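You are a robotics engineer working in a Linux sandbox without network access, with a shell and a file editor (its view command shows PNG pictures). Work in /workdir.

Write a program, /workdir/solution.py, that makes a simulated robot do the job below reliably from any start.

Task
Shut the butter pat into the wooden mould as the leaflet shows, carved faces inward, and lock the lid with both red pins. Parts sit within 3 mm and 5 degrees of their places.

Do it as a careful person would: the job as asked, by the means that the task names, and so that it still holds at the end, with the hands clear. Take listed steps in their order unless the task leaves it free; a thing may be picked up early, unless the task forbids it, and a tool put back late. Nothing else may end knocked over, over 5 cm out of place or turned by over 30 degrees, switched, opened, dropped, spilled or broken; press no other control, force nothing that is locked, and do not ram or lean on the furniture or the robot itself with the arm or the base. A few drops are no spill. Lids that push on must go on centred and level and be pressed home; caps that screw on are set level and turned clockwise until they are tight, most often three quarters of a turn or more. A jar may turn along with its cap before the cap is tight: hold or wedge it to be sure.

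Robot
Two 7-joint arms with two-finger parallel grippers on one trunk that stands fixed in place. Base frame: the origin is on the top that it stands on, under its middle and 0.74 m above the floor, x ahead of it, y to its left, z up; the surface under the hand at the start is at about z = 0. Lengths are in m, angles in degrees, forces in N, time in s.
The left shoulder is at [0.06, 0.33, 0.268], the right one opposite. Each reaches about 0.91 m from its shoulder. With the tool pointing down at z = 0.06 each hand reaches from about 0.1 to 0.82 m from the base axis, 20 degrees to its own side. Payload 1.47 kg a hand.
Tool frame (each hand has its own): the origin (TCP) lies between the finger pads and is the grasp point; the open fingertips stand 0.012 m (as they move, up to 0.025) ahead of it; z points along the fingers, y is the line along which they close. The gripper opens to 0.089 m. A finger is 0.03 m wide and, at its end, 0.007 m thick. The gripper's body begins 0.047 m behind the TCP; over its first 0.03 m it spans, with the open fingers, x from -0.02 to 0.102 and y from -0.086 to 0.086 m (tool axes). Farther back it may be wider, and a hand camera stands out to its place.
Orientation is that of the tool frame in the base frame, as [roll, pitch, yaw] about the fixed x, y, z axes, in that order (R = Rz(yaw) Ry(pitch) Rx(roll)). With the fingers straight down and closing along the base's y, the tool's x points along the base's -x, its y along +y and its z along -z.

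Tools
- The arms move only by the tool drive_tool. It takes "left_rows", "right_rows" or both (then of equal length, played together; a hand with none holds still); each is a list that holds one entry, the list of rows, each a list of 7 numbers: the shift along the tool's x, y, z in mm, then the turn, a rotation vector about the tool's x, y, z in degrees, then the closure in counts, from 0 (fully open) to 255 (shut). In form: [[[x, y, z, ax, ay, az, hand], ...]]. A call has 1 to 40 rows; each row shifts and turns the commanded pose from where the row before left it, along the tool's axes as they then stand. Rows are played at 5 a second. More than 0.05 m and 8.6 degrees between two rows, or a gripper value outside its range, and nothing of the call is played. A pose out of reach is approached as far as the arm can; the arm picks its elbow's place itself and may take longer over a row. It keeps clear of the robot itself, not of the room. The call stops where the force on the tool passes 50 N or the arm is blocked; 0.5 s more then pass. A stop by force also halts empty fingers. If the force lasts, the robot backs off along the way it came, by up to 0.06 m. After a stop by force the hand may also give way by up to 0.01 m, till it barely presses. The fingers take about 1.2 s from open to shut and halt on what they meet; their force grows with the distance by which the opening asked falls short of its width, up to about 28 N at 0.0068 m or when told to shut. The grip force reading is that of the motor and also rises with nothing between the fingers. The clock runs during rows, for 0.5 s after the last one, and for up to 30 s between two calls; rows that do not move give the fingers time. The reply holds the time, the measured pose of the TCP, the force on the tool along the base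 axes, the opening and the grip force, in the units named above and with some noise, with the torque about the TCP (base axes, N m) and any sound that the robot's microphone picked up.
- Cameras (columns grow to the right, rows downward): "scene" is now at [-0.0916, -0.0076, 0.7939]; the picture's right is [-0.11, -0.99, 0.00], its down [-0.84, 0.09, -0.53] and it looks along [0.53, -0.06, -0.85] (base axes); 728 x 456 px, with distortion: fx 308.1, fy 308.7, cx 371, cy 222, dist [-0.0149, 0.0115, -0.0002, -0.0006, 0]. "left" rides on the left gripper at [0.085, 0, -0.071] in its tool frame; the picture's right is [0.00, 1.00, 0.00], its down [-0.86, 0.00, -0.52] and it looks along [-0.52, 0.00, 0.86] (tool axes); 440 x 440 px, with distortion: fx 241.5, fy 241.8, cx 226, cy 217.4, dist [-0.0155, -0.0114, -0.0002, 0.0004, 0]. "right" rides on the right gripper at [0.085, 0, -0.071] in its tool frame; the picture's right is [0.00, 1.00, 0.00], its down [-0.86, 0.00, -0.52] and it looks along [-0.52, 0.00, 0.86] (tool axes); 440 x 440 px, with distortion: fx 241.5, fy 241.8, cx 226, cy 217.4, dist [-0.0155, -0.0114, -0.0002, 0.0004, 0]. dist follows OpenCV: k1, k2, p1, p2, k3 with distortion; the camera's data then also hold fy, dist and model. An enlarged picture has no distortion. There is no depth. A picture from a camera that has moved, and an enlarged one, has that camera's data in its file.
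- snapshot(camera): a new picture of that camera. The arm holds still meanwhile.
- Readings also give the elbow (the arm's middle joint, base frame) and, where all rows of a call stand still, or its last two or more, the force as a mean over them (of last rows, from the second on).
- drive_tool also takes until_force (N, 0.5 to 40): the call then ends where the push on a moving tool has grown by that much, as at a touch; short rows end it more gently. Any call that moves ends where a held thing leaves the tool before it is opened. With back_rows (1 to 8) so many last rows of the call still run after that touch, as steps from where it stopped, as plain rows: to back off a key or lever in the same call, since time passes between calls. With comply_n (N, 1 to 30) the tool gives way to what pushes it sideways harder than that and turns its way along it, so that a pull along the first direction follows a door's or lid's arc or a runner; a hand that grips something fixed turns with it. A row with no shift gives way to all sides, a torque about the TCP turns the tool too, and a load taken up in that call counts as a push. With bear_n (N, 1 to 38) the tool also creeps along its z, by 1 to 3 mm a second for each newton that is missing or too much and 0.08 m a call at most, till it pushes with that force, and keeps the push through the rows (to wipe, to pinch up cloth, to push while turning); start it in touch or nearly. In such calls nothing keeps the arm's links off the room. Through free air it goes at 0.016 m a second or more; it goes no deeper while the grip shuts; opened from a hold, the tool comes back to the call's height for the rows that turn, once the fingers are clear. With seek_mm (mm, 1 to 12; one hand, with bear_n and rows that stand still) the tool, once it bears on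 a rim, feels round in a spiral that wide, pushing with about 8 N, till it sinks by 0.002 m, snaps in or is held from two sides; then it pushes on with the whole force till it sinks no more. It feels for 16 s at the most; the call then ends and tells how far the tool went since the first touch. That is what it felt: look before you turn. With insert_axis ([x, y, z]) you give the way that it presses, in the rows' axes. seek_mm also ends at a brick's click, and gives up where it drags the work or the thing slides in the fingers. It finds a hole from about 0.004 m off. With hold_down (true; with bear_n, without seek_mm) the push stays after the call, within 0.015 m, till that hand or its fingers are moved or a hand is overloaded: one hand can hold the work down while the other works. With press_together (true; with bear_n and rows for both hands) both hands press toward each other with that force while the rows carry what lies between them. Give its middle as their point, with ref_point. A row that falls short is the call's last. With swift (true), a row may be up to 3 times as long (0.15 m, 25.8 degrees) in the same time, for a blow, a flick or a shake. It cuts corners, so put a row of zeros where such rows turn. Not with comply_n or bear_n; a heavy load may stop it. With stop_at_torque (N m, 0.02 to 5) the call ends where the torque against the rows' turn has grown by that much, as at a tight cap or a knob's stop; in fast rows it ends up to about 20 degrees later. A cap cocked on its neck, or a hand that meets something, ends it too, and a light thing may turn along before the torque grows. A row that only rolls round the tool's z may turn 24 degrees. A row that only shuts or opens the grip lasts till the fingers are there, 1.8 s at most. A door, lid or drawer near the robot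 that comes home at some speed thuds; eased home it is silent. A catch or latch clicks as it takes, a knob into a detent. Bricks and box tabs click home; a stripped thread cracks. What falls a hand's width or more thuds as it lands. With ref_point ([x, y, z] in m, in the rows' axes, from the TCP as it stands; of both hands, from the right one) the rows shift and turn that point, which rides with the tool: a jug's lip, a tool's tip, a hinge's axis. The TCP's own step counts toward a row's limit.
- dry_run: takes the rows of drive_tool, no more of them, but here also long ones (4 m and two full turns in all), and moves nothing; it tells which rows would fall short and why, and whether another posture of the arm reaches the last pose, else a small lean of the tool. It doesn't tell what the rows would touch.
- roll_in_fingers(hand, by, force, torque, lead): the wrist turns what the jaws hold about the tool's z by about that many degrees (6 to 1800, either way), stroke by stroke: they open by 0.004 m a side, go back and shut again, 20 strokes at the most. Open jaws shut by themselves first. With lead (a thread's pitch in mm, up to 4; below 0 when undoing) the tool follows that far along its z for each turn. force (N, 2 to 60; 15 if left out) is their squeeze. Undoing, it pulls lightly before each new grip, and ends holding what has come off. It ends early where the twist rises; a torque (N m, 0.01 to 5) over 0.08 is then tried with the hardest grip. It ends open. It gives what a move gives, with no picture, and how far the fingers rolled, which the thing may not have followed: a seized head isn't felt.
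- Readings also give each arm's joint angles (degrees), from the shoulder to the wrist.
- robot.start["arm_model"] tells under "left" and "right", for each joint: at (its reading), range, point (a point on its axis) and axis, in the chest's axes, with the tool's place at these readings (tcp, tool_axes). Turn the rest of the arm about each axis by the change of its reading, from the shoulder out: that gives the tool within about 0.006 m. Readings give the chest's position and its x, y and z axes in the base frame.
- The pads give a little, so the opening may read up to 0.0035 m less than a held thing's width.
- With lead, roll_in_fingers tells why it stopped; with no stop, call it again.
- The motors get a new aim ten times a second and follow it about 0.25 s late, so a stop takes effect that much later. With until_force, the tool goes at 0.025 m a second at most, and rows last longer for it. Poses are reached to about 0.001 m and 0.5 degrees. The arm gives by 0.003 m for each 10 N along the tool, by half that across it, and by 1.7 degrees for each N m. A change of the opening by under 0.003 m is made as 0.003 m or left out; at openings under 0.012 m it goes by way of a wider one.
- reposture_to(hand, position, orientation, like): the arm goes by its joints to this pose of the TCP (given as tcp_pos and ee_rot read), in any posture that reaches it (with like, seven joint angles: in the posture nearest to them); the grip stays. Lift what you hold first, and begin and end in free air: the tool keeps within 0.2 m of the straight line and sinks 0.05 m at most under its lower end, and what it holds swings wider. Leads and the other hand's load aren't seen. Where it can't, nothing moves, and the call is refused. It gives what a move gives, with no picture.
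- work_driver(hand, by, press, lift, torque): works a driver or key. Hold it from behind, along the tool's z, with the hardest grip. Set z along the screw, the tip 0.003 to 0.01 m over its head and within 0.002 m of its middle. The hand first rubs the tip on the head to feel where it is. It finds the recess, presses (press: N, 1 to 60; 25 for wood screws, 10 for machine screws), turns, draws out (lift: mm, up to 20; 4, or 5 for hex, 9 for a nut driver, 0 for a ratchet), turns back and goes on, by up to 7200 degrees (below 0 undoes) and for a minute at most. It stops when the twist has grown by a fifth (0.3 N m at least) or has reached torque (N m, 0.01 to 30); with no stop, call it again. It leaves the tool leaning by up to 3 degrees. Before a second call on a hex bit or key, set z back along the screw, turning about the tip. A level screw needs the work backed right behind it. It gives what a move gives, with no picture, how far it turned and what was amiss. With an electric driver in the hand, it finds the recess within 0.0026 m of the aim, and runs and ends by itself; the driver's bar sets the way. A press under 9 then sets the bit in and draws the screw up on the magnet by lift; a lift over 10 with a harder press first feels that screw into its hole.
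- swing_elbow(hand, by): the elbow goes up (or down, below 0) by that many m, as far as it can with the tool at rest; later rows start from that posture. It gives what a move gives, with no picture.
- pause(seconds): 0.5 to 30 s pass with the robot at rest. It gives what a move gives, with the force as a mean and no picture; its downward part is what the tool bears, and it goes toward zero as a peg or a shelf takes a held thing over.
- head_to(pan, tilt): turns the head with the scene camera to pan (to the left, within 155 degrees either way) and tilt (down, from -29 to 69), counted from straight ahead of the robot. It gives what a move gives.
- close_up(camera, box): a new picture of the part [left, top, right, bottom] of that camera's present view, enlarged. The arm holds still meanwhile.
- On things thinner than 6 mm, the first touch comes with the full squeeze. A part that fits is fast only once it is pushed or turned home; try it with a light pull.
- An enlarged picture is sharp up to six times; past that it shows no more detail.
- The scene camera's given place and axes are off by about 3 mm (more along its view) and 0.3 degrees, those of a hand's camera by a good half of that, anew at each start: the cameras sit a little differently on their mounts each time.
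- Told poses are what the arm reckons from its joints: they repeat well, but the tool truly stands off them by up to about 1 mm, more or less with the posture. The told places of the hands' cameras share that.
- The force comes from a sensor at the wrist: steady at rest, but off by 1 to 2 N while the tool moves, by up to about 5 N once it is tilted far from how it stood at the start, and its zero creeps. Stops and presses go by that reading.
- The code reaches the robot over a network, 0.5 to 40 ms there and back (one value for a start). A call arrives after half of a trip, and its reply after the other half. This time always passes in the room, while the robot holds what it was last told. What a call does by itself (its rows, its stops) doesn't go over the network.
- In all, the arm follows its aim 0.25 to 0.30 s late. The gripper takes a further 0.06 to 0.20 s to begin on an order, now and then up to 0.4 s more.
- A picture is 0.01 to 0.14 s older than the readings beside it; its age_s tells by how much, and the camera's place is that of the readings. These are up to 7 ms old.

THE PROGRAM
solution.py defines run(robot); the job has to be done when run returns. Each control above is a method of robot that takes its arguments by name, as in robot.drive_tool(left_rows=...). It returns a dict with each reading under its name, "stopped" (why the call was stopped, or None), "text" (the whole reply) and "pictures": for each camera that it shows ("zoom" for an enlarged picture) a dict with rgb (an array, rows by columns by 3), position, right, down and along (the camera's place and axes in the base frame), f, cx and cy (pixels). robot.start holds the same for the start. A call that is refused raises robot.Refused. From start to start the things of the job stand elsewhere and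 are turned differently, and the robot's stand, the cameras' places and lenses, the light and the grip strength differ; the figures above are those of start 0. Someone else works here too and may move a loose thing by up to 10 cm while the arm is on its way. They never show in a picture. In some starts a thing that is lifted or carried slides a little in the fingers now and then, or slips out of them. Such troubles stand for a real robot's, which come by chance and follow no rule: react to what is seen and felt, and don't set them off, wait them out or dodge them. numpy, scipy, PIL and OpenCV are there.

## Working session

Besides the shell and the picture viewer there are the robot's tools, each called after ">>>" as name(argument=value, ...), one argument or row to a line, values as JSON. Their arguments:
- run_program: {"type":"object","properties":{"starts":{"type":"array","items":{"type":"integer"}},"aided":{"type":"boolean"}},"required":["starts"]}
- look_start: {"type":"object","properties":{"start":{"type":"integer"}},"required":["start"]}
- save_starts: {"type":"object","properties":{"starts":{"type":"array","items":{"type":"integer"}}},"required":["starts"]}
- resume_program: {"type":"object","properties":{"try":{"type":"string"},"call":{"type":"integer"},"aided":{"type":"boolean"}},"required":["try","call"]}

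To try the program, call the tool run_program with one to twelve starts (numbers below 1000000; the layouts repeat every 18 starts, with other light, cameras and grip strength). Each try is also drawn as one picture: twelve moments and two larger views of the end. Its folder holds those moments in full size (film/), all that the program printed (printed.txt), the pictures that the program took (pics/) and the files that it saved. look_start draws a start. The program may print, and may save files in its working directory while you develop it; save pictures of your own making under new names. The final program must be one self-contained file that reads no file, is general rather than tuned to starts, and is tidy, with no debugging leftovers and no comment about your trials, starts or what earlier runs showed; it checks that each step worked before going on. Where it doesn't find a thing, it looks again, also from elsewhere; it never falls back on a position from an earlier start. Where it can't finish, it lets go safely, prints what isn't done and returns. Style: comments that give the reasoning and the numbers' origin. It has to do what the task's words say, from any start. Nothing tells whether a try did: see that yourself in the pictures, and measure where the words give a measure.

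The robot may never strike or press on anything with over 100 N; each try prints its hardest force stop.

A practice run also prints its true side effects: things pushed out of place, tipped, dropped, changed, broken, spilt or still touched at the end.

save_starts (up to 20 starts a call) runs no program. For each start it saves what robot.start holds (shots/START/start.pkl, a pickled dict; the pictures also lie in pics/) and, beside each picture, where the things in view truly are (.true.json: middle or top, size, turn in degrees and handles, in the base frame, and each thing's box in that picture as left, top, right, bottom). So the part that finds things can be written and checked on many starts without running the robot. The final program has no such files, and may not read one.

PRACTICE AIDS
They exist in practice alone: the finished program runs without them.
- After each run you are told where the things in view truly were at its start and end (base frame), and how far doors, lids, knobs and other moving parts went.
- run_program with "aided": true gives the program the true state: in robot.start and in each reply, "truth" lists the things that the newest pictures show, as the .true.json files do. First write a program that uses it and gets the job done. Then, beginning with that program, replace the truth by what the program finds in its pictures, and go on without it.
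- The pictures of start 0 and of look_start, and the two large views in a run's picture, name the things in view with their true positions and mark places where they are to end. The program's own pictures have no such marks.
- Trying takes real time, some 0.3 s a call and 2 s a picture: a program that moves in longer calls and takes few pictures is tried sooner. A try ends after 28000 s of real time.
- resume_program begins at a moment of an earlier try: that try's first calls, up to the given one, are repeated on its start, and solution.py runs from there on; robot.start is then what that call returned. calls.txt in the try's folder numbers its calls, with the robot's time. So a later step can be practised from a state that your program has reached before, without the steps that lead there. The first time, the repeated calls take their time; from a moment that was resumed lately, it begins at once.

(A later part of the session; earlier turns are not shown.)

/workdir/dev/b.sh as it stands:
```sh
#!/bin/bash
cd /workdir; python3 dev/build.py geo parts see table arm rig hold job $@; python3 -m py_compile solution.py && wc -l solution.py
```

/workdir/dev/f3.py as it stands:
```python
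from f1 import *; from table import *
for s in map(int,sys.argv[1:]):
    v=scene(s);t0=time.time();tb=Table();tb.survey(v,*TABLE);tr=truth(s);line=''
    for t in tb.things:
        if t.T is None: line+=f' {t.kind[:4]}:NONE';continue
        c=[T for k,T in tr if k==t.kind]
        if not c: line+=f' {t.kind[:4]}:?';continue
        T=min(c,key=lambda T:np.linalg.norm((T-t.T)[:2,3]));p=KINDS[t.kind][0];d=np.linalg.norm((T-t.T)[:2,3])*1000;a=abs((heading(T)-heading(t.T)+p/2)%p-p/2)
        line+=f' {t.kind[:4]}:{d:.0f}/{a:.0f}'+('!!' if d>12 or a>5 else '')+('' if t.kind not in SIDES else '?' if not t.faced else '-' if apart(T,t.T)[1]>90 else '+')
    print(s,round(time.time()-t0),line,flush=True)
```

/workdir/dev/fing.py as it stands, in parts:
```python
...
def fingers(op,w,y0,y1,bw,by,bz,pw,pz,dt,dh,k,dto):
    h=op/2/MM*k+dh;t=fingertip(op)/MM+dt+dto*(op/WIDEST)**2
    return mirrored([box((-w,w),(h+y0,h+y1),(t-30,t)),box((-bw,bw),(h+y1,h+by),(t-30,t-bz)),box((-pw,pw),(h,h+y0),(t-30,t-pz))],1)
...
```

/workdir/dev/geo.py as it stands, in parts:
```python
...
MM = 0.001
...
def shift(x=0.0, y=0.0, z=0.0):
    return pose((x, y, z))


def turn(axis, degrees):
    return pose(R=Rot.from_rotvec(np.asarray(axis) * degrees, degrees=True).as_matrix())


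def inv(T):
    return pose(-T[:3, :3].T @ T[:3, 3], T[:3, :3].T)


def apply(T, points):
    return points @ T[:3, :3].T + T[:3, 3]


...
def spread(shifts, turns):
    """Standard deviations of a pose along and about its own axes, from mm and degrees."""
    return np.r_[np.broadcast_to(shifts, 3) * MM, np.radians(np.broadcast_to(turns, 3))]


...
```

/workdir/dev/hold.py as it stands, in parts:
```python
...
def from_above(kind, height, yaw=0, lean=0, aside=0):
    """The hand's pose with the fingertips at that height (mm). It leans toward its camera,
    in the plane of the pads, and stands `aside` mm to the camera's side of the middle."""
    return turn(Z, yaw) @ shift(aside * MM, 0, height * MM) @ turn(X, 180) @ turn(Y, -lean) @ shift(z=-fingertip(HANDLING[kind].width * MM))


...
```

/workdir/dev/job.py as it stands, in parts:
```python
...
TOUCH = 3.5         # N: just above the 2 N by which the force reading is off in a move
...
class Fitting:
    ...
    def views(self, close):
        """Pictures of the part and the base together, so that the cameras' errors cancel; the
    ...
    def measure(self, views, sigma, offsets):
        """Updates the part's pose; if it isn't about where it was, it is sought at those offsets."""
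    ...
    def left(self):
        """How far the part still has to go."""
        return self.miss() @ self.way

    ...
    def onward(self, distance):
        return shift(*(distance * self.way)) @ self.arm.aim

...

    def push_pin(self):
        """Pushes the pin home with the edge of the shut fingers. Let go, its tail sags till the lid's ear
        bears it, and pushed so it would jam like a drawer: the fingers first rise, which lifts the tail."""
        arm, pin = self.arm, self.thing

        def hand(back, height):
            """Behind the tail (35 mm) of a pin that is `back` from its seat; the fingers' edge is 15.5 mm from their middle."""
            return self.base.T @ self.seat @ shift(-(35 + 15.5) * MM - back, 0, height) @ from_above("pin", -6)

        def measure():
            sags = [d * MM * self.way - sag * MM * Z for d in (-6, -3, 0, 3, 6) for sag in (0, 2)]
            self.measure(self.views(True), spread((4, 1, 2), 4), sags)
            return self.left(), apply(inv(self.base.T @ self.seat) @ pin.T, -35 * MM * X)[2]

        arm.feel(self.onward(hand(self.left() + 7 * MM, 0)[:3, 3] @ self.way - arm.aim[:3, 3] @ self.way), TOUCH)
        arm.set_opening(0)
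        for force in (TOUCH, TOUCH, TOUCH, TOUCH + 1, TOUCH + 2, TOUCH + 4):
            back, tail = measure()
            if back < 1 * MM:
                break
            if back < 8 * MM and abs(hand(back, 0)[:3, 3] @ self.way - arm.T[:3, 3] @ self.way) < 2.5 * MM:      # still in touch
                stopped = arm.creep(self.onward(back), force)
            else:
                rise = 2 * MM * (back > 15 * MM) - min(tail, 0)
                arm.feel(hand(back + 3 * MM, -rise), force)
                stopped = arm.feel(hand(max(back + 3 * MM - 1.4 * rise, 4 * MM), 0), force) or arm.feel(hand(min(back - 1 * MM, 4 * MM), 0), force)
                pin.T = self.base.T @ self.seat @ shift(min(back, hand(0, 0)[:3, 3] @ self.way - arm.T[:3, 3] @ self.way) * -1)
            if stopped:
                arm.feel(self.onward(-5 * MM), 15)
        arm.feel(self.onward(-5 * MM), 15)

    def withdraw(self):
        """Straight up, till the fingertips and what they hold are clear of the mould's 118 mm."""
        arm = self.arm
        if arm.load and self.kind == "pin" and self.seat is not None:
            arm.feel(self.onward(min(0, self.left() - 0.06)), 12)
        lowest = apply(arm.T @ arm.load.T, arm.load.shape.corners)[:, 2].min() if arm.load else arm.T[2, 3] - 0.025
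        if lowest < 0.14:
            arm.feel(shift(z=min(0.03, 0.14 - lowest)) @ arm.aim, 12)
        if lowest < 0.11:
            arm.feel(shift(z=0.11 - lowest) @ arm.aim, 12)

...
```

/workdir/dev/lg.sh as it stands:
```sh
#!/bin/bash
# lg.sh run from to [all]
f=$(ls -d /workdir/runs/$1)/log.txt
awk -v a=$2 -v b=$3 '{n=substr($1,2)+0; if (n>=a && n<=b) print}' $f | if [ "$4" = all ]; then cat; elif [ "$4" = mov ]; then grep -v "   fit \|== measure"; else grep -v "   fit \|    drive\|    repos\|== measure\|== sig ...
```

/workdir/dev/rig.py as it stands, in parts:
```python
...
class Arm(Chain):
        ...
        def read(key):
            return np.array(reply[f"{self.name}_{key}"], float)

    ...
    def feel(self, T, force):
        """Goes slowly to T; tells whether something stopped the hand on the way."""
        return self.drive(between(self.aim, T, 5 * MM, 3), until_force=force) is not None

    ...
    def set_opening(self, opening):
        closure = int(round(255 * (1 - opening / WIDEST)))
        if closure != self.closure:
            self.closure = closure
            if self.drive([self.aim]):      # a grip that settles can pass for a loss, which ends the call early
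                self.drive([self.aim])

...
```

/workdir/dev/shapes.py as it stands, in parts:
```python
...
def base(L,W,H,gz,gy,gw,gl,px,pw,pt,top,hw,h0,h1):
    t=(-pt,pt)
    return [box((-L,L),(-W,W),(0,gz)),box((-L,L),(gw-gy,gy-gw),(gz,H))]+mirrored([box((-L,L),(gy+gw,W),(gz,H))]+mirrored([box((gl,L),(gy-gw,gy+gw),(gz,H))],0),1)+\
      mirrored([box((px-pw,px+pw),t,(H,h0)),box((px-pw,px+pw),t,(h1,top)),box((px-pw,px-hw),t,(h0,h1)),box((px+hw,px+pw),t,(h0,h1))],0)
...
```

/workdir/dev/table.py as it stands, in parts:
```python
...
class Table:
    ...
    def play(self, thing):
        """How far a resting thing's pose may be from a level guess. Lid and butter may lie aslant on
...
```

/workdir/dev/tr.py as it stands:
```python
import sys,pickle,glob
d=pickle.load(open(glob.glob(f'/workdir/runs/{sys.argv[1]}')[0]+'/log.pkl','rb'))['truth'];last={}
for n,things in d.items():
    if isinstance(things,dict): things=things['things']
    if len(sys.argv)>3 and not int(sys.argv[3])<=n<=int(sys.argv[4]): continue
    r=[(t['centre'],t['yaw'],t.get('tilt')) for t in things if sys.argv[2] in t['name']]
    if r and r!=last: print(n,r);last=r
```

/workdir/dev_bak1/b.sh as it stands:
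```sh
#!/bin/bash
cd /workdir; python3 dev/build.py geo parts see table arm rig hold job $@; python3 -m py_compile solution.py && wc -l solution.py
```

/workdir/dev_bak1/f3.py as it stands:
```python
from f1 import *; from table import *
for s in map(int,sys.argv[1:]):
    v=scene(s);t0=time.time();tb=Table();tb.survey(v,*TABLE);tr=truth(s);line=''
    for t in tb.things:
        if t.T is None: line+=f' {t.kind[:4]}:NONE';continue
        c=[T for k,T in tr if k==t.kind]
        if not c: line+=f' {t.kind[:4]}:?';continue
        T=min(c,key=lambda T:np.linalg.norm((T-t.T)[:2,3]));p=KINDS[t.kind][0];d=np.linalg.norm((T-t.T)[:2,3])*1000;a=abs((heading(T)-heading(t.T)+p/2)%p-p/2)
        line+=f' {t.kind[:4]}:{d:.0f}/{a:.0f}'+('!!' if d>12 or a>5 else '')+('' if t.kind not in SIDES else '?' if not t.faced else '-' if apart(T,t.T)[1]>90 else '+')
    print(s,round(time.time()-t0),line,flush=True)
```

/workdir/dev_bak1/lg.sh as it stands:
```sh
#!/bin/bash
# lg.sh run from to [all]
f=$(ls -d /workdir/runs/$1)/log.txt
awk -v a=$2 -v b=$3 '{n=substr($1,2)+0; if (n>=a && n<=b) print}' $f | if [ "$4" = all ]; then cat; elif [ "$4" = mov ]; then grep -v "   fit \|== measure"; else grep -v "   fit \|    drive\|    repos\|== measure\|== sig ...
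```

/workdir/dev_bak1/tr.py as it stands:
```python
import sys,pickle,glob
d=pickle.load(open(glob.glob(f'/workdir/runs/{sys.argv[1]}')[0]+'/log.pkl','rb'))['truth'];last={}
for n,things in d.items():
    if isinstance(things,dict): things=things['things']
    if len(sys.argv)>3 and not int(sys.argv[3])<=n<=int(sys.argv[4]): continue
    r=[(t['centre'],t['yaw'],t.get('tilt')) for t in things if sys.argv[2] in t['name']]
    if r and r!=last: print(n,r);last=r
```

```bash
cd /workdir; python3 - <<'EOF'
s=open('dev/job.py').read()
a=s.index('    def push_pin(self):'); b=s.index('    def withdraw(self):')
s=s[:a]+'''    def push_pin(self):
        """Pushes the pin home with the edge of the shut fingers. Let go, its tail sags, and pushed
        so it would jam like a drawer: the fingers rise at first, which lifts the tail by friction."""
        arm, pin, back, error = self.arm, self.thing, self.left(), 0

        def hand(back, height=0):
            """At the tail of a pin that is `back` from its seat: half a pin (35 mm) and half a finger (15.5 mm) behind."""
            return self.base.T @ self.seat @ shift(error - back - 50.5 * MM, 0, height) @ from_above("pin", -6)

        def behind():
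            return (hand(0) - arm.T)[:3, 3] @ self.way

        arm.feel(self.onward(behind() - back - 7 * MM), TOUCH)
        arm.set_opening(0)
        stopped = True
        for force in (TOUCH, TOUCH, TOUCH, TOUCH + 1, TOUCH + 2, TOUCH + 4):
            # It tips over the edge of the lid's ear, 15 mm before the post's middle, by the hole's 1.6 mm of play.
            sag = (back > 15 * MM) * 1.6 * MM / min(47 * MM - back, 21 * MM)
            pin.T = self.base.T @ self.seat @ shift(-15 * MM) @ turn(Y, -math.degrees(sag)) @ shift(15 * MM - back)
            self.measure(self.views(True), spread((4, 1, 1.5), 3), [d * MM * self.way for d in (-9, -6, -3, 3, 6, 9)])
            back, tail = self.left(), apply(inv(self.base.T @ self.seat) @ pin.T, -35 * MM * X)[2]
            if back < 1.2 * MM:
                return
            error += 0 if stopped else min(back, 2 * MM)
            rise = max(0, -tail) + 2 * MM * (back > 10 * MM)
            arm.feel(hand(back + 3 * MM, -rise), force)
            stopped = arm.feel(hand(max(0, back + 3 * MM - 1.4 * rise)), force) or arm.feel(hand(0), force)
            back = min(back, behind())
            arm.feel(self.onward(-5 * MM), 15)

'''+s[b:]
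open('dev/job.py','w').write(s)
EOF
dev/b.sh dbg; timeout 570 python3 dev/f3.py 36 37 38 39 40 41 42 43 44 45 46 47 48 49 50 51 52 53 2>&1 | cut -c1-200
```

```text
1959 solution.py
36 10  leaf:5/0 base:5/0 boar:5/0 rack:5/0 tall:8/0? tall:55/0!!? low :5/1? low :56/1!!? lid:5/0 butt:7/0 pin:5/0 pin:5/0
37 10  leaf:13/1!! base:2/0 boar:5/0 rack:2/1 tall:1/0- tall:2/0- low :1/0- low :2/0- lid:1/0 butt:3/0 pin:5/0 pin:5/0
38 10  leaf:3/1 base:3/0 boar:3/0 rack:4/0 tall:4/0- tall:4/0- low :4/0- low :5/0- lid:3/0 butt:4/0 pin:4/0 pin:4/0
39 10  leaf:8/2 base:1/0 boar:1/0 rack:2/0 tall:1/0- tall:1/0- low :1/0? low :1/0- lid:1/0 butt:1/0 pin:1/0 pin:1/0
40 10  leaf:10/1 base:9/0 boar:8/0 rack:7/0 tall:8/0? tall:52/1!!? low :8/0? low :67/0!!? lid:8/1 butt:9/0 pin:9/0 pin:8/0
41 10  leaf:3/0 base:1/0 boar:2/0 rack:2/0 tall:2/0- tall:2/0- low :2/0- low :2/0- lid:1/0 butt:2/0 pin:2/0 pin:2/0
42 10  leaf:5/0 base:2/0 boar:2/0 rack:2/0 tall:59/0!!? tall:3/1? low :3/0? low :64/0!!? lid:6/1 butt:7/0 pin:1/0 pin:2/0
43 10  leaf:6/1 base:2/0 boar:2/0 rack:2/0 tall:3/0- tall:2/0- low :3/0- low :2/0- lid:2/0 butt:1/0 pin:2/0 pin:2/0
44 11  leaf:2/0 base:2/0 boar:4/1 rack:2/0 tall:2/0? tall:59/0!!? low :2/0? low :60/0!!? lid:3/0 butt:4/0 pin:4/1 pin:4/1
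45 11  leaf:5/0 base:4/0 boar:5/0 rack:3/0 tall:3/0- tall:3/0- low :4/0- low :4/0? lid:5/0 butt:4/0 pin:5/0 pin:5/0
46 10  leaf:7/1 base:6/0 boar:4/0 rack:7/1 tall:7/1- tall:7/1- low :6/1- low :7/1- lid:4/1 butt:3/0 pin:3/0 pin:4/0
47 11  leaf:? base:5/0 boar:6/0 rack:4/0 tall:60/0!!? tall:4/0? low :4/0? low :59/0!!? lid:5/0 butt:3/0 pin:5/0 pin:5/0
48 10  leaf:2/0 base:3/0 boar:4/0 rack:4/0 tall:4/1- tall:4/1- low :4/0- low :4/0- lid:5/0 butt:5/0 pin:4/0 pin:4/0
49 10  leaf:? base:2/0 boar:1/2 rack:1/0 tall:1/0- tall:3/0- low :0/0- low :1/0- lid:1/0 butt:NONE pin:4/2 pin:NONE
50 10  leaf:1/0 base:3/0 boar:6/0 rack:3/0 tall:3/0? tall:56/0!!? low :3/0? low :64/0!!? lid:2/0 butt:10/0 pin:6/0 pin:6/0
51 10  leaf:6/1 base:2/1 boar:4/0 rack:0/0 tall:1/0- tall:0/0- low :0/0- low :1/0- lid:4/0 butt:5/0 pin:4/0 pin:4/0
52 10  leaf:6/1 base:3/0 boar:5/0 rack:3/1 tall:2/0- tall:2/0- low :2/0- low :3/0- lid:7/0 butt:4/0 pin:6/0 pin:5/0
53 10  leaf:? base:7/0 boar:8/0 rack:7/0 tall:7/0- tall:7/0- low :7/0- low :7/0- lid:15/2!! butt:NONE pin:NONE pin:NONE
```

>>> run_program(
  starts=[54,55,56,57],
  aided=true,
)

```text
start 54: the program ran to its end; ended at 561 s after 482 calls; force stops 0; side effects: none; picture: runs/012_start54/film.png
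truly, at the start (base frame, m): butter mould base middle [0.451, -0.088, 0.058], turned 64.0 degrees; tall carved side middle [0.163, 0.06, 0.044], turned 6.0 degrees; low carved side middle [0.169, 0.001, 0.04], turned 6.0 degrees; tall carved side middle [0.175, -0.059, 0.044], turned 6.0 degrees; low carved side middle [0.181, -0.119, 0.04], turned 6.0 degrees; butter pat middle [0.741, -0.209, 0.023], turned 172.0 degrees; mould lid middle [0.704, 0.033, 0.035], turned -161.0 degrees; locking pin middle [0.76, -0.09, 0.027], turned 0.0 degrees; locking pin middle [0.825, -0.09, 0.027], turned 0.0 degrees; slotted rack middle [0.172, -0.029, 0.011], turned 6.0 degrees
truly, at the end (base frame, m): butter mould base middle [0.45, -0.088, 0.058], turned 63.0 degrees; tall carved side middle [0.486, -0.105, 0.044], turned -117.0 degrees; low carved side middle [0.468, -0.052, 0.048], turned -27.0 degrees; tall carved side middle [0.414, -0.069, 0.044], turned 63.0 degrees; low carved side middle [0.432, -0.123, 0.048], turned 153.0 degrees; mould lid middle [0.45, -0.088, 0.093], turned -117.0 degrees; locking pin middle [0.412, -0.157, 0.095], turned 63.0 degrees; thermos pump button middle [0.48, 0.71, 0.304], slid to -0.0 (shut 0.0, open 0.026); pump thermos lid middle [0.48, 0.709, 0.275], turned to 0.0 degrees (shut 0.0, open 100.0); slotted rack middle [0.171, -0.028, 0.011], turned 6.0 degrees; butter board middle [0.74, -0.025, 0.013], turned 0.0 degrees; pump thermos middle [0.48, 0.709, 0.135], turned 0.0 degrees; dinner plate middle [0.22, 0.63, 0.021], turned -90.0 degrees
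truly, parts that move: thermos pump button slides from 0 (shut) to 26 (open) mm: -0 at the start, -0 to -0 on the way, -0 at the end; pump thermos lid turns from 0 (shut) to 100 (open) degrees: 0 at the start, 0 to 0 on the way, 0 at the end
[440] ! Go 1 at a pin failed: the pin sits 3 mm and 0 degrees off its place
[456] ! Go 2 at a pin failed: no hand can take the pin to its place
[469] ! Go 3 at a pin failed: no hand can take the pin to its place
[482] ! Go 4 at a pin failed: no hand can take the pin to its place
[482] Not done: pin, pin; no hand can take the pin to its place.

start 55: the program ran to its end; ended at 575 s after 502 calls; force stops 0; side effects: none; picture: runs/012_start55/film.png
truly, at the start (base frame, m): butter mould base middle [0.255, 0.103, 0.058], turned 31.0 degrees; tall carved side middle [0.361, 0.339, 0.044], turned -101.0 degrees; low carved side middle [0.302, 0.35, 0.04], turned -101.0 degrees; tall carved side middle [0.243, 0.362, 0.044], turned -101.0 degrees; low carved side middle [0.185, 0.374, 0.04], turned -101.0 degrees; butter pat middle [0.181, -0.175, 0.033], turned 62.0 degrees; mould lid middle [0.322, -0.288, 0.035], turned 81.0 degrees; locking pin middle [0.197, -0.251, 0.027], turned -88.0 degrees; locking pin middle [0.199, -0.316, 0.027], turned -88.0 degrees; butter mould leaflet middle [0.552, -0.258, 0.133], turned -91.0 degrees; slotted rack middle [0.273, 0.356, 0.011], turned -101.0 degrees; butter board middle [0.261, -0.229, 0.013], turned -88.0 degrees
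truly, at the end (base frame, m): butter mould base middle [0.252, 0.108, 0.058], turned 31.0 degrees; tall carved side middle [0.273, 0.074, 0.044], turned -149.0 degrees; low carved side middle [0.286, 0.13, 0.048], turned -59.0 degrees; tall carved side middle [0.231, 0.143, 0.044], turned 31.0 degrees; low carved side middle [0.217, 0.088, 0.048], turned 121.0 degrees; mould lid middle [0.252, 0.109, 0.093], turned 31.0 degrees; locking pin middle [0.319, 0.148, 0.095], turned 29.0 degrees; locking pin middle [0.185, 0.068, 0.095], turned 31.0 degrees
[501] Done: the mould is shut and locked.

start 56: the program ran to its end; ended at 121 s after 93 calls; force stops 0; side effects: none; picture: runs/012_start56/film.png
truly, at the start (base frame, m): butter mould base middle [0.245, 0.144, 0.058], turned 6.0 degrees; tall carved side middle [0.411, 0.366, 0.044], turned -102.0 degrees; low carved side middle [0.353, 0.378, 0.04], turned -102.0 degrees; tall carved side middle [0.294, 0.391, 0.044], turned -102.0 degrees; low carved side middle [0.235, 0.403, 0.04], turned -102.0 degrees; butter pat middle [0.188, -0.134, 0.033], turned -70.0 degrees; mould lid middle [0.358, -0.283, 0.035], turned -107.0 degrees; locking pin middle [0.229, -0.192, 0.027], turned -90.0 degrees; locking pin middle [0.229, -0.257, 0.027], turned -90.0 degrees; butter mould leaflet middle [0.572, -0.184, 0.133], turned -91.0 degrees; slotted rack middle [0.323, 0.385, 0.011], turned -102.0 degrees; butter board middle [0.294, -0.171, 0.013], turned -90.0 degrees
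truly, at the end (base frame, m): butter mould base middle [0.245, 0.144, 0.058], turned 6.0 degrees; tall carved side middle [0.249, 0.104, 0.044], turned -175.0 degrees; low carved side middle [0.353, 0.378, 0.04], turned -102.0 degrees; tall carved side middle [0.27, 0.187, 0.049], turned 5.0 degrees; low carved side middle [0.235, 0.403, 0.04], turned -102.0 degrees; butter pat middle [0.188, -0.134, 0.033], turned -70.0 degrees; mould lid middle [0.358, -0.283, 0.035], turned -107.0 degrees; locking pin middle [0.229, -0.192, 0.027], turned -90.0 degrees; locking pin middle [0.229, -0.257, 0.027], turned -90.0 degrees; slotted rack middle [0.323, 0.385, 0.011], turned -102.0 degrees; butter board middle [0.294, -0.171, 0.013], turned -90.0 degrees
[92] ! Go 1 at a tall side failed: the tall side has slipped out
[93] Not done: tall side, low side, low side, butter, lid, pin, pin; the left arm was stopped: stopped (right hand): the held thing left the tool; the commanded pose is now the measured one.

start 57: the program ran to its end; ended at 704 s after 598 calls; force stops 0; side effects: none; picture: runs/012_start57/film.png
truly, at the start (base frame, m): butter mould base middle [0.284, 0.156, 0.058], turned -174.0 degrees; tall carved side middle [0.41, 0.401, 0.044], turned -106.0 degrees; low carved side middle [0.352, 0.418, 0.04], turned -106.0 degrees; tall carved side middle [0.294, 0.435, 0.044], turned -106.0 degrees; low carved side middle [0.237, 0.452, 0.04], turned -106.0 degrees; butter pat middle [0.184, -0.123, 0.03], turned 154.0 degrees; mould lid middle [0.388, -0.282, 0.035], turned 67.0 degrees; locking pin middle [0.238, -0.235, 0.027], turned -105.0 degrees; locking pin middle [0.222, -0.298, 0.027], turned -105.0 degrees;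 slotted rack middle [0.323, 0.427, 0.011], turned -106.0 degrees; butter mould leaflet middle [0.613, -0.278, 0.133], turned -85.0 degrees; butter board middle [0.306, -0.232, 0.013], turned -105.0 degrees
truly, at the end (base frame, m): butter mould base middle [0.285, 0.158, 0.058], turned -173.0 degrees; tall carved side middle [0.289, 0.119, 0.044], turned -173.0 degrees; low carved side middle [0.245, 0.154, 0.048], turned 96.0 degrees; tall carved side middle [0.281, 0.198, 0.044], turned 7.0 degrees; low carved side middle [0.325, 0.164, 0.048], turned -84.0 degrees; mould lid middle [0.285, 0.159, 0.093], turned 7.0 degrees; locking pin middle [0.362, 0.17, 0.095], turned 6.0 degrees; locking pin middle [0.365, 0.135, 0.046], turned 6.0 degrees
[409] ! Go 1 at a pin failed: the pin has slid too far in the fingers
[475] ! Go 2 at a pin failed: the pin isn't where it should be
[571] ! Go 3 at a pin failed: the pin sits 3 mm and 0 degrees off its place
[598] ! Go 4 at a pin failed: no hand can take the pin to its place
[598] Not done: pin, pin; no hand can take the pin to its place.
```

```bash
cd /workdir; dev/lg.sh 012_start54 415 442 mov | grep -v TEXT | cut -c1-170; python3 dev/tr.py 012_start54 "pin" 400 445;  python3 dev/tr.py 012_start54 "mould base" 
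```

```text
[415 491s]   slid [ 0.52  0.3  -0.02 -0.   -0.09 -0.09] off seat [-32.71   0.48  -0.37  -0.1    0.02   0.06] m1.00
[415 491s] == release pin
[416 493s]     drive r 1 (446.5,-172.6,113.0 y154.2 t0.6) F[0.5 0.3 0.3] o19.5 g0.0  
[416 493s] == push_pin pin
[417 496s]     drive r 12 (498.1,-198.1,112.5 y154.1 t0.6) F[-0.1  0.2  0.2] o19.5 g0.1  
[418 497s]     drive r 1 (498.0,-198.1,112.3 y154.6 t0.6) F[0.1 0.1 0.4] o0.0 g19.6  
[421 497s]   off seat [-33.5    0.35  -3.85   0.06  -9.09   0.18] m0.99
[422 498s]     drive r 3 (495.6,-194.6,101.0 y154.2 t0.3) F[ 0.6 -0.4  0.2] o0.0 g19.3  
[423 500s]     drive r 4 (480.9,-188.3,111.9 y154.1 t0.3) F[ 0.5 -0.2  0.4] o0.0 g18.5  
[424 501s]     drive r 5 (462.5,-179.6,112.2 y154.2 t0.3) F[ 0.5 -0.2  0.4] o0.0 g19.3  
[425 502s]     drive r 1 (467.2,-181.7,112.1 y154.1 t0.4) F[ 0.5  0.4 -0.2] o0.0 g19.9  
[428 502s]   off seat [-2.58  0.35 -0.5   0.01  0.03  0.73] m0.98
[429 503s]     drive r 1 (462.6,-180.5,111.0 y153.3 t0.4) F[0.7 0.  0.3] o0.0 g19.6  
[430 504s]     drive r 1 (462.0,-180.6,112.2 y153.3 t0.4) F[ 0.4  0.2 -0.2] o0.0 g19.1  
[431 504s]     drive r 1 (457.4,-178.5,111.8 y153.4 t0.3) F[ 0.4 -0.2  0.2] o0.0 g19.2  
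[432 505s]     drive r 1 (462.1,-180.8,112.2 y153.3 t0.4) F[ 0.2  0.2 -0.1] o0.0 g19.0  
[435 505s]   off seat [ 2.69  0.27 -0.26 -0.01 -0.03  0.08] m0.98
[435 505s] == withdraw pin
[436 507s]     drive r 6 (462.2,-180.8,141.8 y153.3 t0.3) F[0.4 0.1 0. ] o0.0 g19.4  
[437 509s]     drive r 5 (462.3,-180.9,164.7 y153.3 t0.4) F[0.4 0.1 0.2] o0.0 g19.5  
[437 509s] == check pin
[440 509s]   off seat [ 2.7   0.28 -0.73  0.02  0.11 -0.01] m0.99
[440 509s] TROUBLE in check the pin sits 3 mm and 0 degrees off its place
[440 509s] TROUBLE in run the pin sits 3 mm and 0 degrees off its place
[440 509s] PRINT ! Go 1 at a pin failed: the pin sits 3 mm and 0 degrees off its place
[440 509s] == undo pin
[440 509s] == withdraw pin
[441 510s]     drive r 1 (462.6,-180.8,164.9 y153.3 t0.4) F[0.7 0.4 0.1] o0.0 g19.6  
[441 510s] == survey 
[442 512s]     repos l 0 (549.6,463.8,457.4 y-31.6 t23.0) F[ 1.4 -0.5 -0.3] o54.8 g0.1  dq1
400 [([0.472, -0.184, 0.138], 63.0, 23), ([0.825, -0.09, 0.027], 0.0, 0)]
401 [([0.471, -0.185, 0.14], 64.0, 23), ([0.825, -0.09, 0.027], 0.0, 0)]
402 [([0.471, -0.185, 0.096], 64.0, 23), ([0.825, -0.09, 0.027], 0.0, 0)]
406 [([0.468, -0.183, 0.095], 64.0, 23), ([0.825, -0.09, 0.027], 0.0, 0)]
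407 [([0.465, -0.182, 0.095], 64.0, 23), ([0.825, -0.09, 0.027], 0.0, 0)]
408 [([0.463, -0.181, 0.095], 64.0, 23), ([0.825, -0.09, 0.027], 0.0, 0)]
409 [([0.462, -0.179, 0.095], 64.0, 23), ([0.825, -0.09, 0.027], 0.0, 0)]
410 [([0.459, -0.179, 0.095], 64.0, 23), ([0.825, -0.09, 0.027], 0.0, 0)]
411 [([0.457, -0.178, 0.095], 64.0, 23), ([0.825, -0.09, 0.027], 0.0, 0)]
412 [([0.447, -0.173, 0.095], 64.0, 23), ([0.825, -0.09, 0.027], 0.0, 0)]
416 [([0.447, -0.173, 0.092], 68.0, 24), ([0.825, -0.09, 0.027], 0.0, 0)]
423 [([0.435, -0.168, 0.094], 67.0, 23), ([0.825, -0.09, 0.027], 0.0, 0)]
424 [([0.417, -0.159, 0.095], 64.0, 23), ([0.825, -0.09, 0.027], 0.0, 0)]
431 [([0.412, -0.157, 0.095], 63.0, 23), ([0.825, -0.09, 0.027], 0.0, 0)]
1 [([0.451, -0.088, 0.058], 64.0, 0)]
424 [([0.45, -0.088, 0.058], 63.0, 0)]
```

View /workdir/runs/012_start55/film.png

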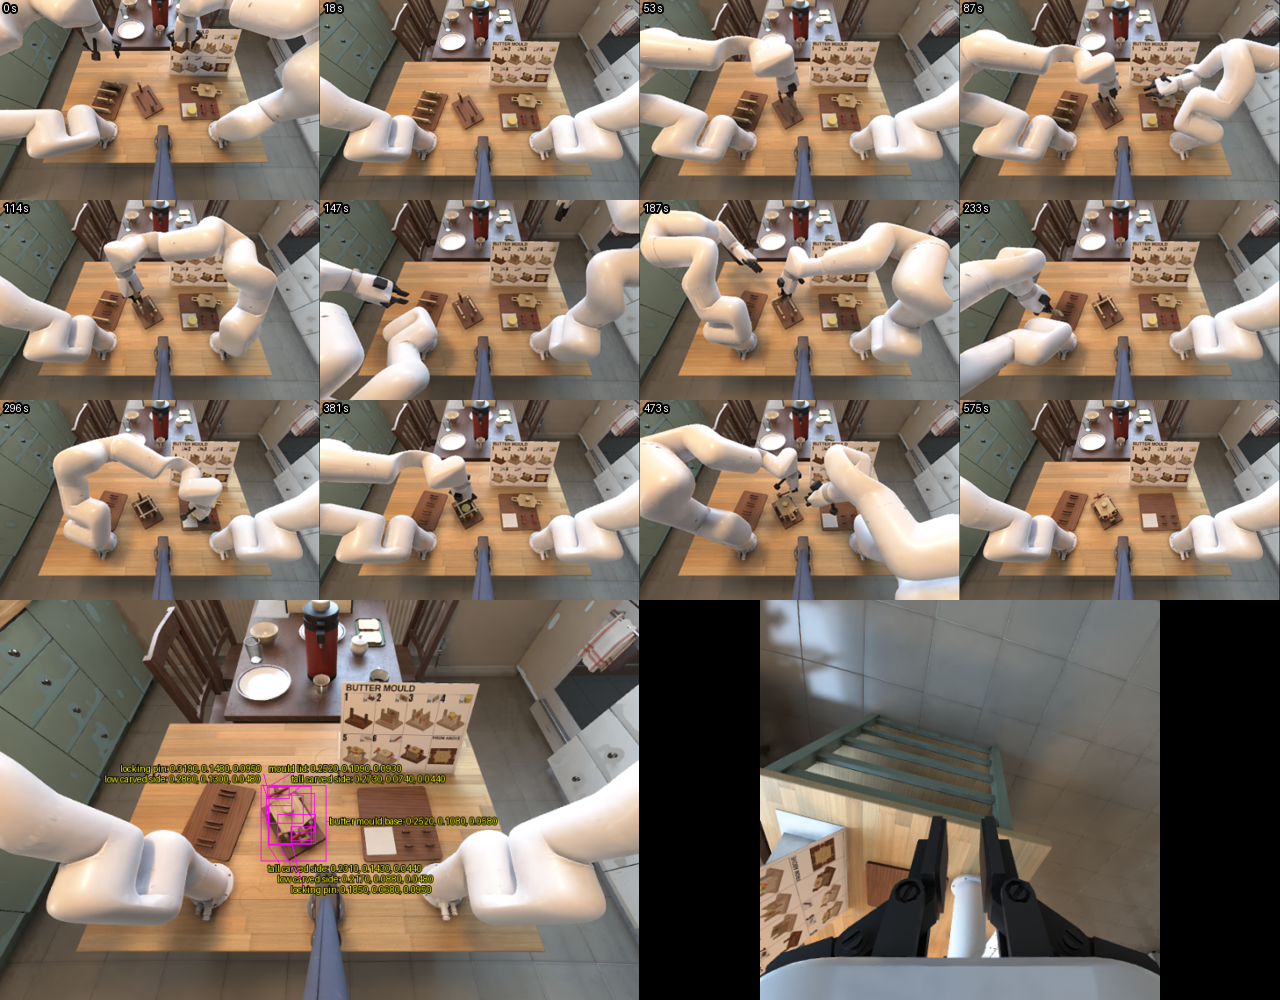

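```bash
cd /workdir; dev/lg.sh 012_start56 72 95 mov | cut -c1-200; python3 dev/tr.py 012_start56 "tall" 70 95; grep -n "held thing" runs/012_start56/log.txt | cut -c1-400
```

```text
[73 96s]     drive r 5 (289.5,362.5,130.9 y78.2 t19.6) F[ 0.5 -0.6  0. ] o30.1 g0.0  
[76 98s]     drive r 6 (290.2,371.5,106.1 y78.2 t19.6) F[ 0.5 -0.7  0.2] o30.1 g0.1  
[78 98s] == pick tall side 
[79 99s]     drive r 2 (291.7,373.4,100.4 y78.2 t19.6) F[ 0.2 -0.5  0.1] o30.1 g0.1  
[80 101s]     drive r 6 (293.1,382.8,73.7 y78.2 t19.7) F[ 0.5 -0.6  0.4] o30.1 g0.1  
[81 102s]     drive r 1 (293.1,382.7,73.6 y78.2 t19.7) F[ 0.4 -0.4  0.2] o10.1 g27.9  
[82 104s]     drive r 6 (293.4,383.1,103.6 y78.2 t19.7) F[ 0.2 -0.4 -0.7] o10.1 g27.5  
[82 104s] == bring tall side
[83 105s]     repos l 0 (187.9,849.9,369.6 y75.4 t4.0) F[0.5 0.2 0.1] o30.1 g0.0  dq9
[84 110s]     drive r 21 (249.6,185.4,204.8 y-174.5 t19.8) F[ 0.9  0.2 -0.9] o10.1 g27.5  
[86 114s]     repos l 0 (309.8,737.6,391.7 y83.0 t12.9) F[ 0.1  0.  -0.4] o30.1 g0.0  dq5
[87 116s]     repos l 0 (210.0,808.4,558.1 y91.1 t54.8) F[ 0.5  0.3 -0.3] o30.1 g0.0  dq0
[88 118s]     repos l 0 (283.4,334.0,245.0 y75.5 t33.8) F[0.1 0.4 0.2] o30.1 g0.1  dq0
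[88 118s] == insert tall side
[88 118s] == sight tall side
[90 118s]   slid [-0.58  0.57  1.62  0.24 -0.22 -0.1 ] off seat [ -1.37  -0.11 132.03   0.46   0.25  -0.17] m0.90
[91 120s]     drive r 1 (249.3,184.8,202.7 y-174.4 t20.2) F[ 0.6 -0.2 -0.6] o4.9 g1.1  
[92 121s]     pause r 0 (249.2,184.8,202.5 y-174.4 t20.2) F[ 0.6 -0.2 -0.6] o0.0 g22.8  
[92 121s] TROUBLE in insert the tall side has slipped out
[92 121s] TROUBLE in run the tall side has slipped out
[92 121s] PRINT ! Go 1 at a tall side failed: the tall side has slipped out
[92 121s] == undo tall side
[92 121s] == withdraw tall side
[92 121s] == survey 
[93 121s]     repos l 0 (284.6,334.2,245.9 y75.5 t33.8) F[0.2 0.1 0.8] o30.1 g0.1 stopped (right hand): the held thing left the tool; the commanded pose is now the measured one dq99
[93 121s] TROUBLE in survey the left arm was stopped: stopped (right hand): the held thing left the tool; the commanded pose is now the measured one
[93 121s] PRINT Not done: tall side, low side, low side, butter, lid, pin, pin; the left arm was stopped: stopped (right hand): the held thing left the tool; the commanded pose is now the me
[93 121s] real time 349.99022126197815 cpu 22.227920572
70 [([0.249, 0.104, 0.044], -175.0, 0), ([0.294, 0.391, 0.044], -102.0, 0)]
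82 [([0.249, 0.104, 0.044], -175.0, 0), ([0.295, 0.391, 0.074], -102.0, 0)]
84 [([0.249, 0.104, 0.044], -175.0, 0), ([0.242, 0.185, 0.175], 6.0, 0)]
91 [([0.249, 0.105, 0.044], -175.0, 1), ([0.256, 0.187, 0.064], 9.0, 23)]
92 [([0.249, 0.104, 0.044], -175.0, 0), ([0.27, 0.187, 0.049], 5.0, 5)]
183:[93 121s]     repos l 0 (284.6,334.2,245.9 y75.5 t33.8) F[0.2 0.1 0.8] o30.1 g0.1 stopped (right hand): the held thing left the tool; the commanded pose is now the measured one dq99
184:[93 121s] TROUBLE in survey the left arm was stopped: stopped (right hand): the held thing left the tool; the commanded pose is now the measured one
185:[93 121s] PRINT Not done: tall side, low side, low side, butter, lid, pin, pin; the left arm was stopped: stopped (right hand): the held thing left the tool; the commanded pose is now the measured one.
```

```bash
cd /workdir; dev/lg.sh 012_start57 370 575 | cut -c1-150 | grep -v "   leaflet\|  rack\|  board\|  tall side (\|  low side ("; python3 dev/tr.py 012_start57 "pin" 385 600 | awk 'NR%1==0' | cut -c1-100 | head -70
```

```text
[372 428s] == hover pin 
[380 431s] == pick pin 
[384 437s] == bring pin
[392 454s] == insert pin
[394 454s]   slid [-2.06 -1.21  0.08  0.    0.37  0.22] off seat [-63.03  -0.15  44.72  -0.62   0.5   -0.13] m0.85
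[395 455s] == pass_gate pin 0.05
[399 458s]   slid [ 0.22  0.02 -0.31  0.   -0.11 -0.11] off seat [-60.04  -0.26  -0.52  -0.35  -0.17  -0.16] m0.77
[409 465s]   slid [-0.2  -0.56  0.32 -0.   -0.79 -1.18] off seat [-34.52  -0.11   0.79  -0.24  -0.18  -1.35] m0.83
[409 465s] TROUBLE in insert the pin has slid too far in the fingers
[409 465s] TROUBLE in run the pin has slid too far in the fingers
[409 465s] PRINT ! Go 1 at a pin failed: the pin has slid too far in the fingers
[409 465s] == undo pin
[409 465s] == withdraw pin
[412 472s] == put_back pin
[421 490s] == withdraw pin
[423 496s] == survey 
[431 503s]       base (284.6,157.2,-1.6 y6.0 t0.6)  
[431 503s]       lid (285.9,157.2,66.6 y6.2 t0.4)  fitted
[431 503s]       butter (291.2,159.6,17.2 y-39.3 t1.1)  fitted
[431 503s]       pin (240.9,-235.6,25.0 y-14.7 t0.1)  
[431 503s]       pin (224.4,-298.4,25.0 y-14.7 t0.1)  
[431 503s] == run pin
[431 503s] == approach pin
[431 503s] == choose pin
[433 515s] == hover pin 
[441 519s] == pick pin 
[445 525s] == bring pin
[452 541s] == insert pin
[454 541s]   slid [-1.44 -1.24 -0.07  0.    0.11  0.11] off seat [-62.33  -0.74  42.97   0.2   -0.1    0.08] m0.82
[455 542s] == pass_gate pin 0.05
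[459 544s]   slid [ 0.08  0.38  0.29  0.   -0.19 -0.12] off seat [-59.71   0.62  -0.72   0.05  -0.37   0.07] m0.92
[469 550s]   slid [-0.36 -0.68  0.32  0.01 -1.28 -1.26] off seat [-33.21  -0.05   0.29   0.1   -0.82  -1.77] m0.84
[469 550s] == release pin
[470 553s] == push_pin pin
[475 557s] TROUBLE in measure the pin isn't where it should be
[475 557s] TROUBLE in push_pin the pin isn't where it should be
[475 557s] TROUBLE in run the pin isn't where it should be
[475 557s] PRINT ! Go 2 at a pin failed: the pin isn't where it should be
[475 557s] == undo pin
[475 557s] == withdraw pin
[477 561s] == survey 
[491 578s]       base (284.4,157.7,-1.1 y5.8 t0.6)  
[491 578s]       lid (285.7,157.9,67.1 y6.0 t0.5)  fitted
[491 578s]       butter (291.0,160.1,17.7 y-39.5 t1.2)  fitted
[491 578s]       pin (241.0,-234.6,25.1 y-14.8 t0.2)  
[491 578s]       pin (366.2,132.3,91.5 y95.9 t6.9)  
[491 578s] == run pin
[491 578s] == approach pin
[491 578s] == choose pin
[495 591s] == hover pin 
[496 591s] == withdraw pin
[496 591s] == survey 
[506 600s]       base (284.1,157.6,-1.0 y5.9 t0.5)  
[506 600s]       lid (285.3,157.8,67.2 y6.2 t0.4)  fitted
[506 600s]       butter (290.7,160.0,17.8 y-39.4 t1.3)  fitted
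[506 600s]       pin (241.0,-234.6,25.1 y-14.8 t0.2)  
[506 600s]       pin None  
[506 600s] == choose pin
[509 613s] == hover pin 
[517 617s] == pick pin 
[521 623s] == bring pin
[529 641s] == insert pin
[531 641s]   slid [-1.92 -0.95 -0.35  0.    0.4  -0.01] off seat [-61.25  -0.86  43.83   0.14   0.3   -0.26] m0.84
[532 642s] == pass_gate pin 0.05
[536 645s]   slid [ 0.92  0.18  0.4   0.   -0.32  0.07] off seat [-59.18  -0.12   0.11   0.18  -0.51  -0.23] m0.91
[546 651s]   slid [-0.37 -0.95 -0.5   0.    0.65 -1.17] off seat [-33.33  -0.09  -0.33  -0.41   0.43  -0.83] m0.84
[546 651s] == release pin
[547 653s] == push_pin pin
[552 658s]   off seat [-34.5   -0.07  -4.18  -0.08 -10.08   0.31] m0.92
[559 663s]   off seat [-2.28 -0.49 -0.41  0.09 -0.22 -1.6 ] m0.89
[566 667s]   off seat [ 3.18 -0.55 -0.41  0.02 -0.21 -0.48] m0.88
[566 667s] == withdraw pin
[568 670s] == check pin
[571 670s]   off seat [ 3.14 -0.57 -0.51 -0.05 -0.01 -0.49] m0.85
[571 670s] TROUBLE in check the pin sits 3 mm and 0 degrees off its place
[571 670s] TROUBLE in run the pin sits 3 mm and 0 degrees off its place
[571 670s] PRINT ! Go 3 at a pin failed: the pin sits 3 mm and 0 degrees off its place
[571 670s] == undo pin
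[571 670s] == withdraw pin
[571 670s] == survey 
385 [([0.238, -0.236, 0.057], -105.0, 0), ([0.222, -0.298, 0.027], -105.0, 0)]
386 [([0.369, 0.102, 0.14], 6.0, 0), ([0.222, -0.298, 0.027], -105.0, 0)]
395 [([0.368, 0.104, 0.139], 6.0, 0), ([0.222, -0.298, 0.027], -105.0, 0)]
396 [([0.368, 0.104, 0.095], 6.0, 0), ([0.222, -0.298, 0.027], -105.0, 0)]
400 [([0.368, 0.107, 0.095], 6.0, 0), ([0.222, -0.298, 0.027], -105.0, 0)]
401 [([0.368, 0.109, 0.095], 6.0, 0), ([0.222, -0.298, 0.027], -105.0, 0)]
402 [([0.367, 0.112, 0.096], 6.0, 1), ([0.222, -0.298, 0.027], -105.0, 0)]
403 [([0.367, 0.114, 0.096], 6.0, 1), ([0.222, -0.298, 0.027], -105.0, 0)]
404 [([0.366, 0.116, 0.096], 6.0, 1), ([0.222, -0.298, 0.027], -105.0, 0)]
405 [([0.366, 0.119, 0.096], 6.0, 1), ([0.222, -0.298, 0.027], -105.0, 0)]
406 [([0.365, 0.13, 0.096], 6.0, 1), ([0.222, -0.298, 0.027], -105.0, 0)]
410 [([0.367, 0.105, 0.095], 6.0, 1), ([0.222, -0.298, 0.027], -105.0, 0)]
411 [([0.368, 0.105, 0.125], 6.0, 1), ([0.222, -0.298, 0.027], -105.0, 0)]
412 [([0.368, 0.105, 0.148], 6.0, 1), ([0.222, -0.298, 0.027], -105.0, 0)]
413 [([0.368, 0.105, 0.147], 6.0, 1), ([0.222, -0.298, 0.027], -105.0, 0)]
418 [([0.24, -0.234, 0.107], -104.0, 1), ([0.222, -0.298, 0.027], -105.0, 0)]
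419 [([0.24, -0.234, 0.057], -103.0, 1), ([0.222, -0.298, 0.027], -105.0, 0)]
420 [([0.239, -0.235, 0.027], -103.0, 0), ([0.222, -0.297, 0.027], -105.0, 0)]
421 [([0.239, -0.234, 0.027], -105.0, 0), ([0.222, -0.297, 0.027], -105.0, 0)]
445 [([0.239, -0.234, 0.027], -105.0, 0), ([0.221, -0.297, 0.057], -105.0, 0)]
446 [([0.239, -0.234, 0.027], -105.0, 0), ([0.369, 0.103, 0.138], 6.0, 1)]
448 [([0.239, -0.234, 0.027], -105.0, 0), ([0.369, 0.103, 0.139], 6.0, 1)]
449 [([0.239, -0.234, 0.027], -105.0, 0), ([0.369, 0.102, 0.138], 6.0, 1)]
450 [([0.239, -0.234, 0.027], -105.0, 0), ([0.369, 0.103, 0.139], 6.0, 1)]
451 [([0.239, -0.234, 0.027], -105.0, 0), ([0.369, 0.102, 0.138], 6.0, 1)]
452 [([0.239, -0.234, 0.027], -105.0, 0), ([0.369, 0.102, 0.139], 6.0, 1)]
455 [([0.239, -0.234, 0.027], -105.0, 0), ([0.368, 0.105, 0.138], 6.0, 1)]
456 [([0.239, -0.234, 0.027], -105.0, 0), ([0.367, 0.105, 0.095], 6.0, 1)]
460 [([0.239, -0.234, 0.027], -105.0, 0), ([0.367, 0.107, 0.095], 6.0, 1)]
461 [([0.239, -0.234, 0.027], -105.0, 0), ([0.367, 0.109, 0.094], 6.0, 1)]
462 [([0.239, -0.234, 0.027], -105.0, 0), ([0.367, 0.112, 0.095], 6.0, 1)]
463 [([0.239, -0.234, 0.027], -105.0, 0), ([0.367, 0.114, 0.095], 6.0, 1)]
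464 [([0.239, -0.234, 0.027], -105.0, 0), ([0.367, 0.116, 0.096], 6.0, 1)]
465 [([0.239, -0.234, 0.027], -105.0, 0), ([0.366, 0.119, 0.095], 5.0, 1)]
466 [([0.239, -0.234, 0.027], -105.0, 0), ([0.365, 0.131, 0.095], 5.0, 1)]
470 [([0.239, -0.234, 0.027], -105.0, 0), ([0.365, 0.133, 0.047], 6.0, 50)]
520 [([0.239, -0.233, 0.027], -105.0, 1), ([0.365, 0.133, 0.047], 6.0, 50)]
521 [([0.24, -0.233, 0.057], -105.0, 1), ([0.365, 0.133, 0.047], 6.0, 50)]
522 [([0.24, -0.233, 0.056], -105.0, 1), ([0.365, 0.133, 0.047], 6.0, 50)]
523 [([0.37, 0.104, 0.139], 6.0, 16), ([0.365, 0.133, 0.047], 6.0, 50)]
525 [([0.369, 0.104, 0.14], 6.0, 16), ([0.365, 0.133, 0.047], 6.0, 50)]
532 [([0.368, 0.106, 0.14], 6.0, 16), ([0.365, 0.133, 0.047], 6.0, 50)]
533 [([0.368, 0.105, 0.096], 6.0, 16), ([0.365, 0.133, 0.047], 6.0, 50)]
534 [([0.368, 0.105, 0.095], 6.0, 16), ([0.365, 0.133, 0.047], 6.0, 50)]
537 [([0.368, 0.108, 0.095], 6.0, 17), ([0.365, 0.133, 0.047], 6.0, 50)]
538 [([0.368, 0.11, 0.095], 6.0, 17), ([0.365, 0.133, 0.047], 6.0, 50)]
539 [([0.368, 0.112, 0.095], 6.0, 16), ([0.365, 0.133, 0.047], 6.0, 50)]
540 [([0.367, 0.115, 0.095], 6.0, 17), ([0.365, 0.133, 0.047], 6.0, 50)]
541 [([0.367, 0.118, 0.095], 6.0, 17), ([0.365, 0.133, 0.047], 6.0, 50)]
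542 [([0.366, 0.12, 0.095], 6.0, 16), ([0.365, 0.133, 0.047], 6.0, 50)]
543 [([0.365, 0.131, 0.095], 6.0, 16), ([0.365, 0.133, 0.047], 6.0, 50)]
547 [([0.365, 0.13, 0.091], 10.0, 25), ([0.365, 0.133, 0.047], 6.0, 49)]
554 [([0.364, 0.145, 0.094], 8.0, 23), ([0.365, 0.134, 0.047], 6.0, 49)]
555 [([0.363, 0.165, 0.095], 5.0, 23), ([0.365, 0.135, 0.046], 6.0, 48)]
561 [([0.363, 0.166, 0.095], 6.0, 22), ([0.365, 0.135, 0.046], 6.0, 48)]
562 [([0.362, 0.17, 0.095], 6.0, 23), ([0.365, 0.135, 0.046], 6.0, 48)]
```

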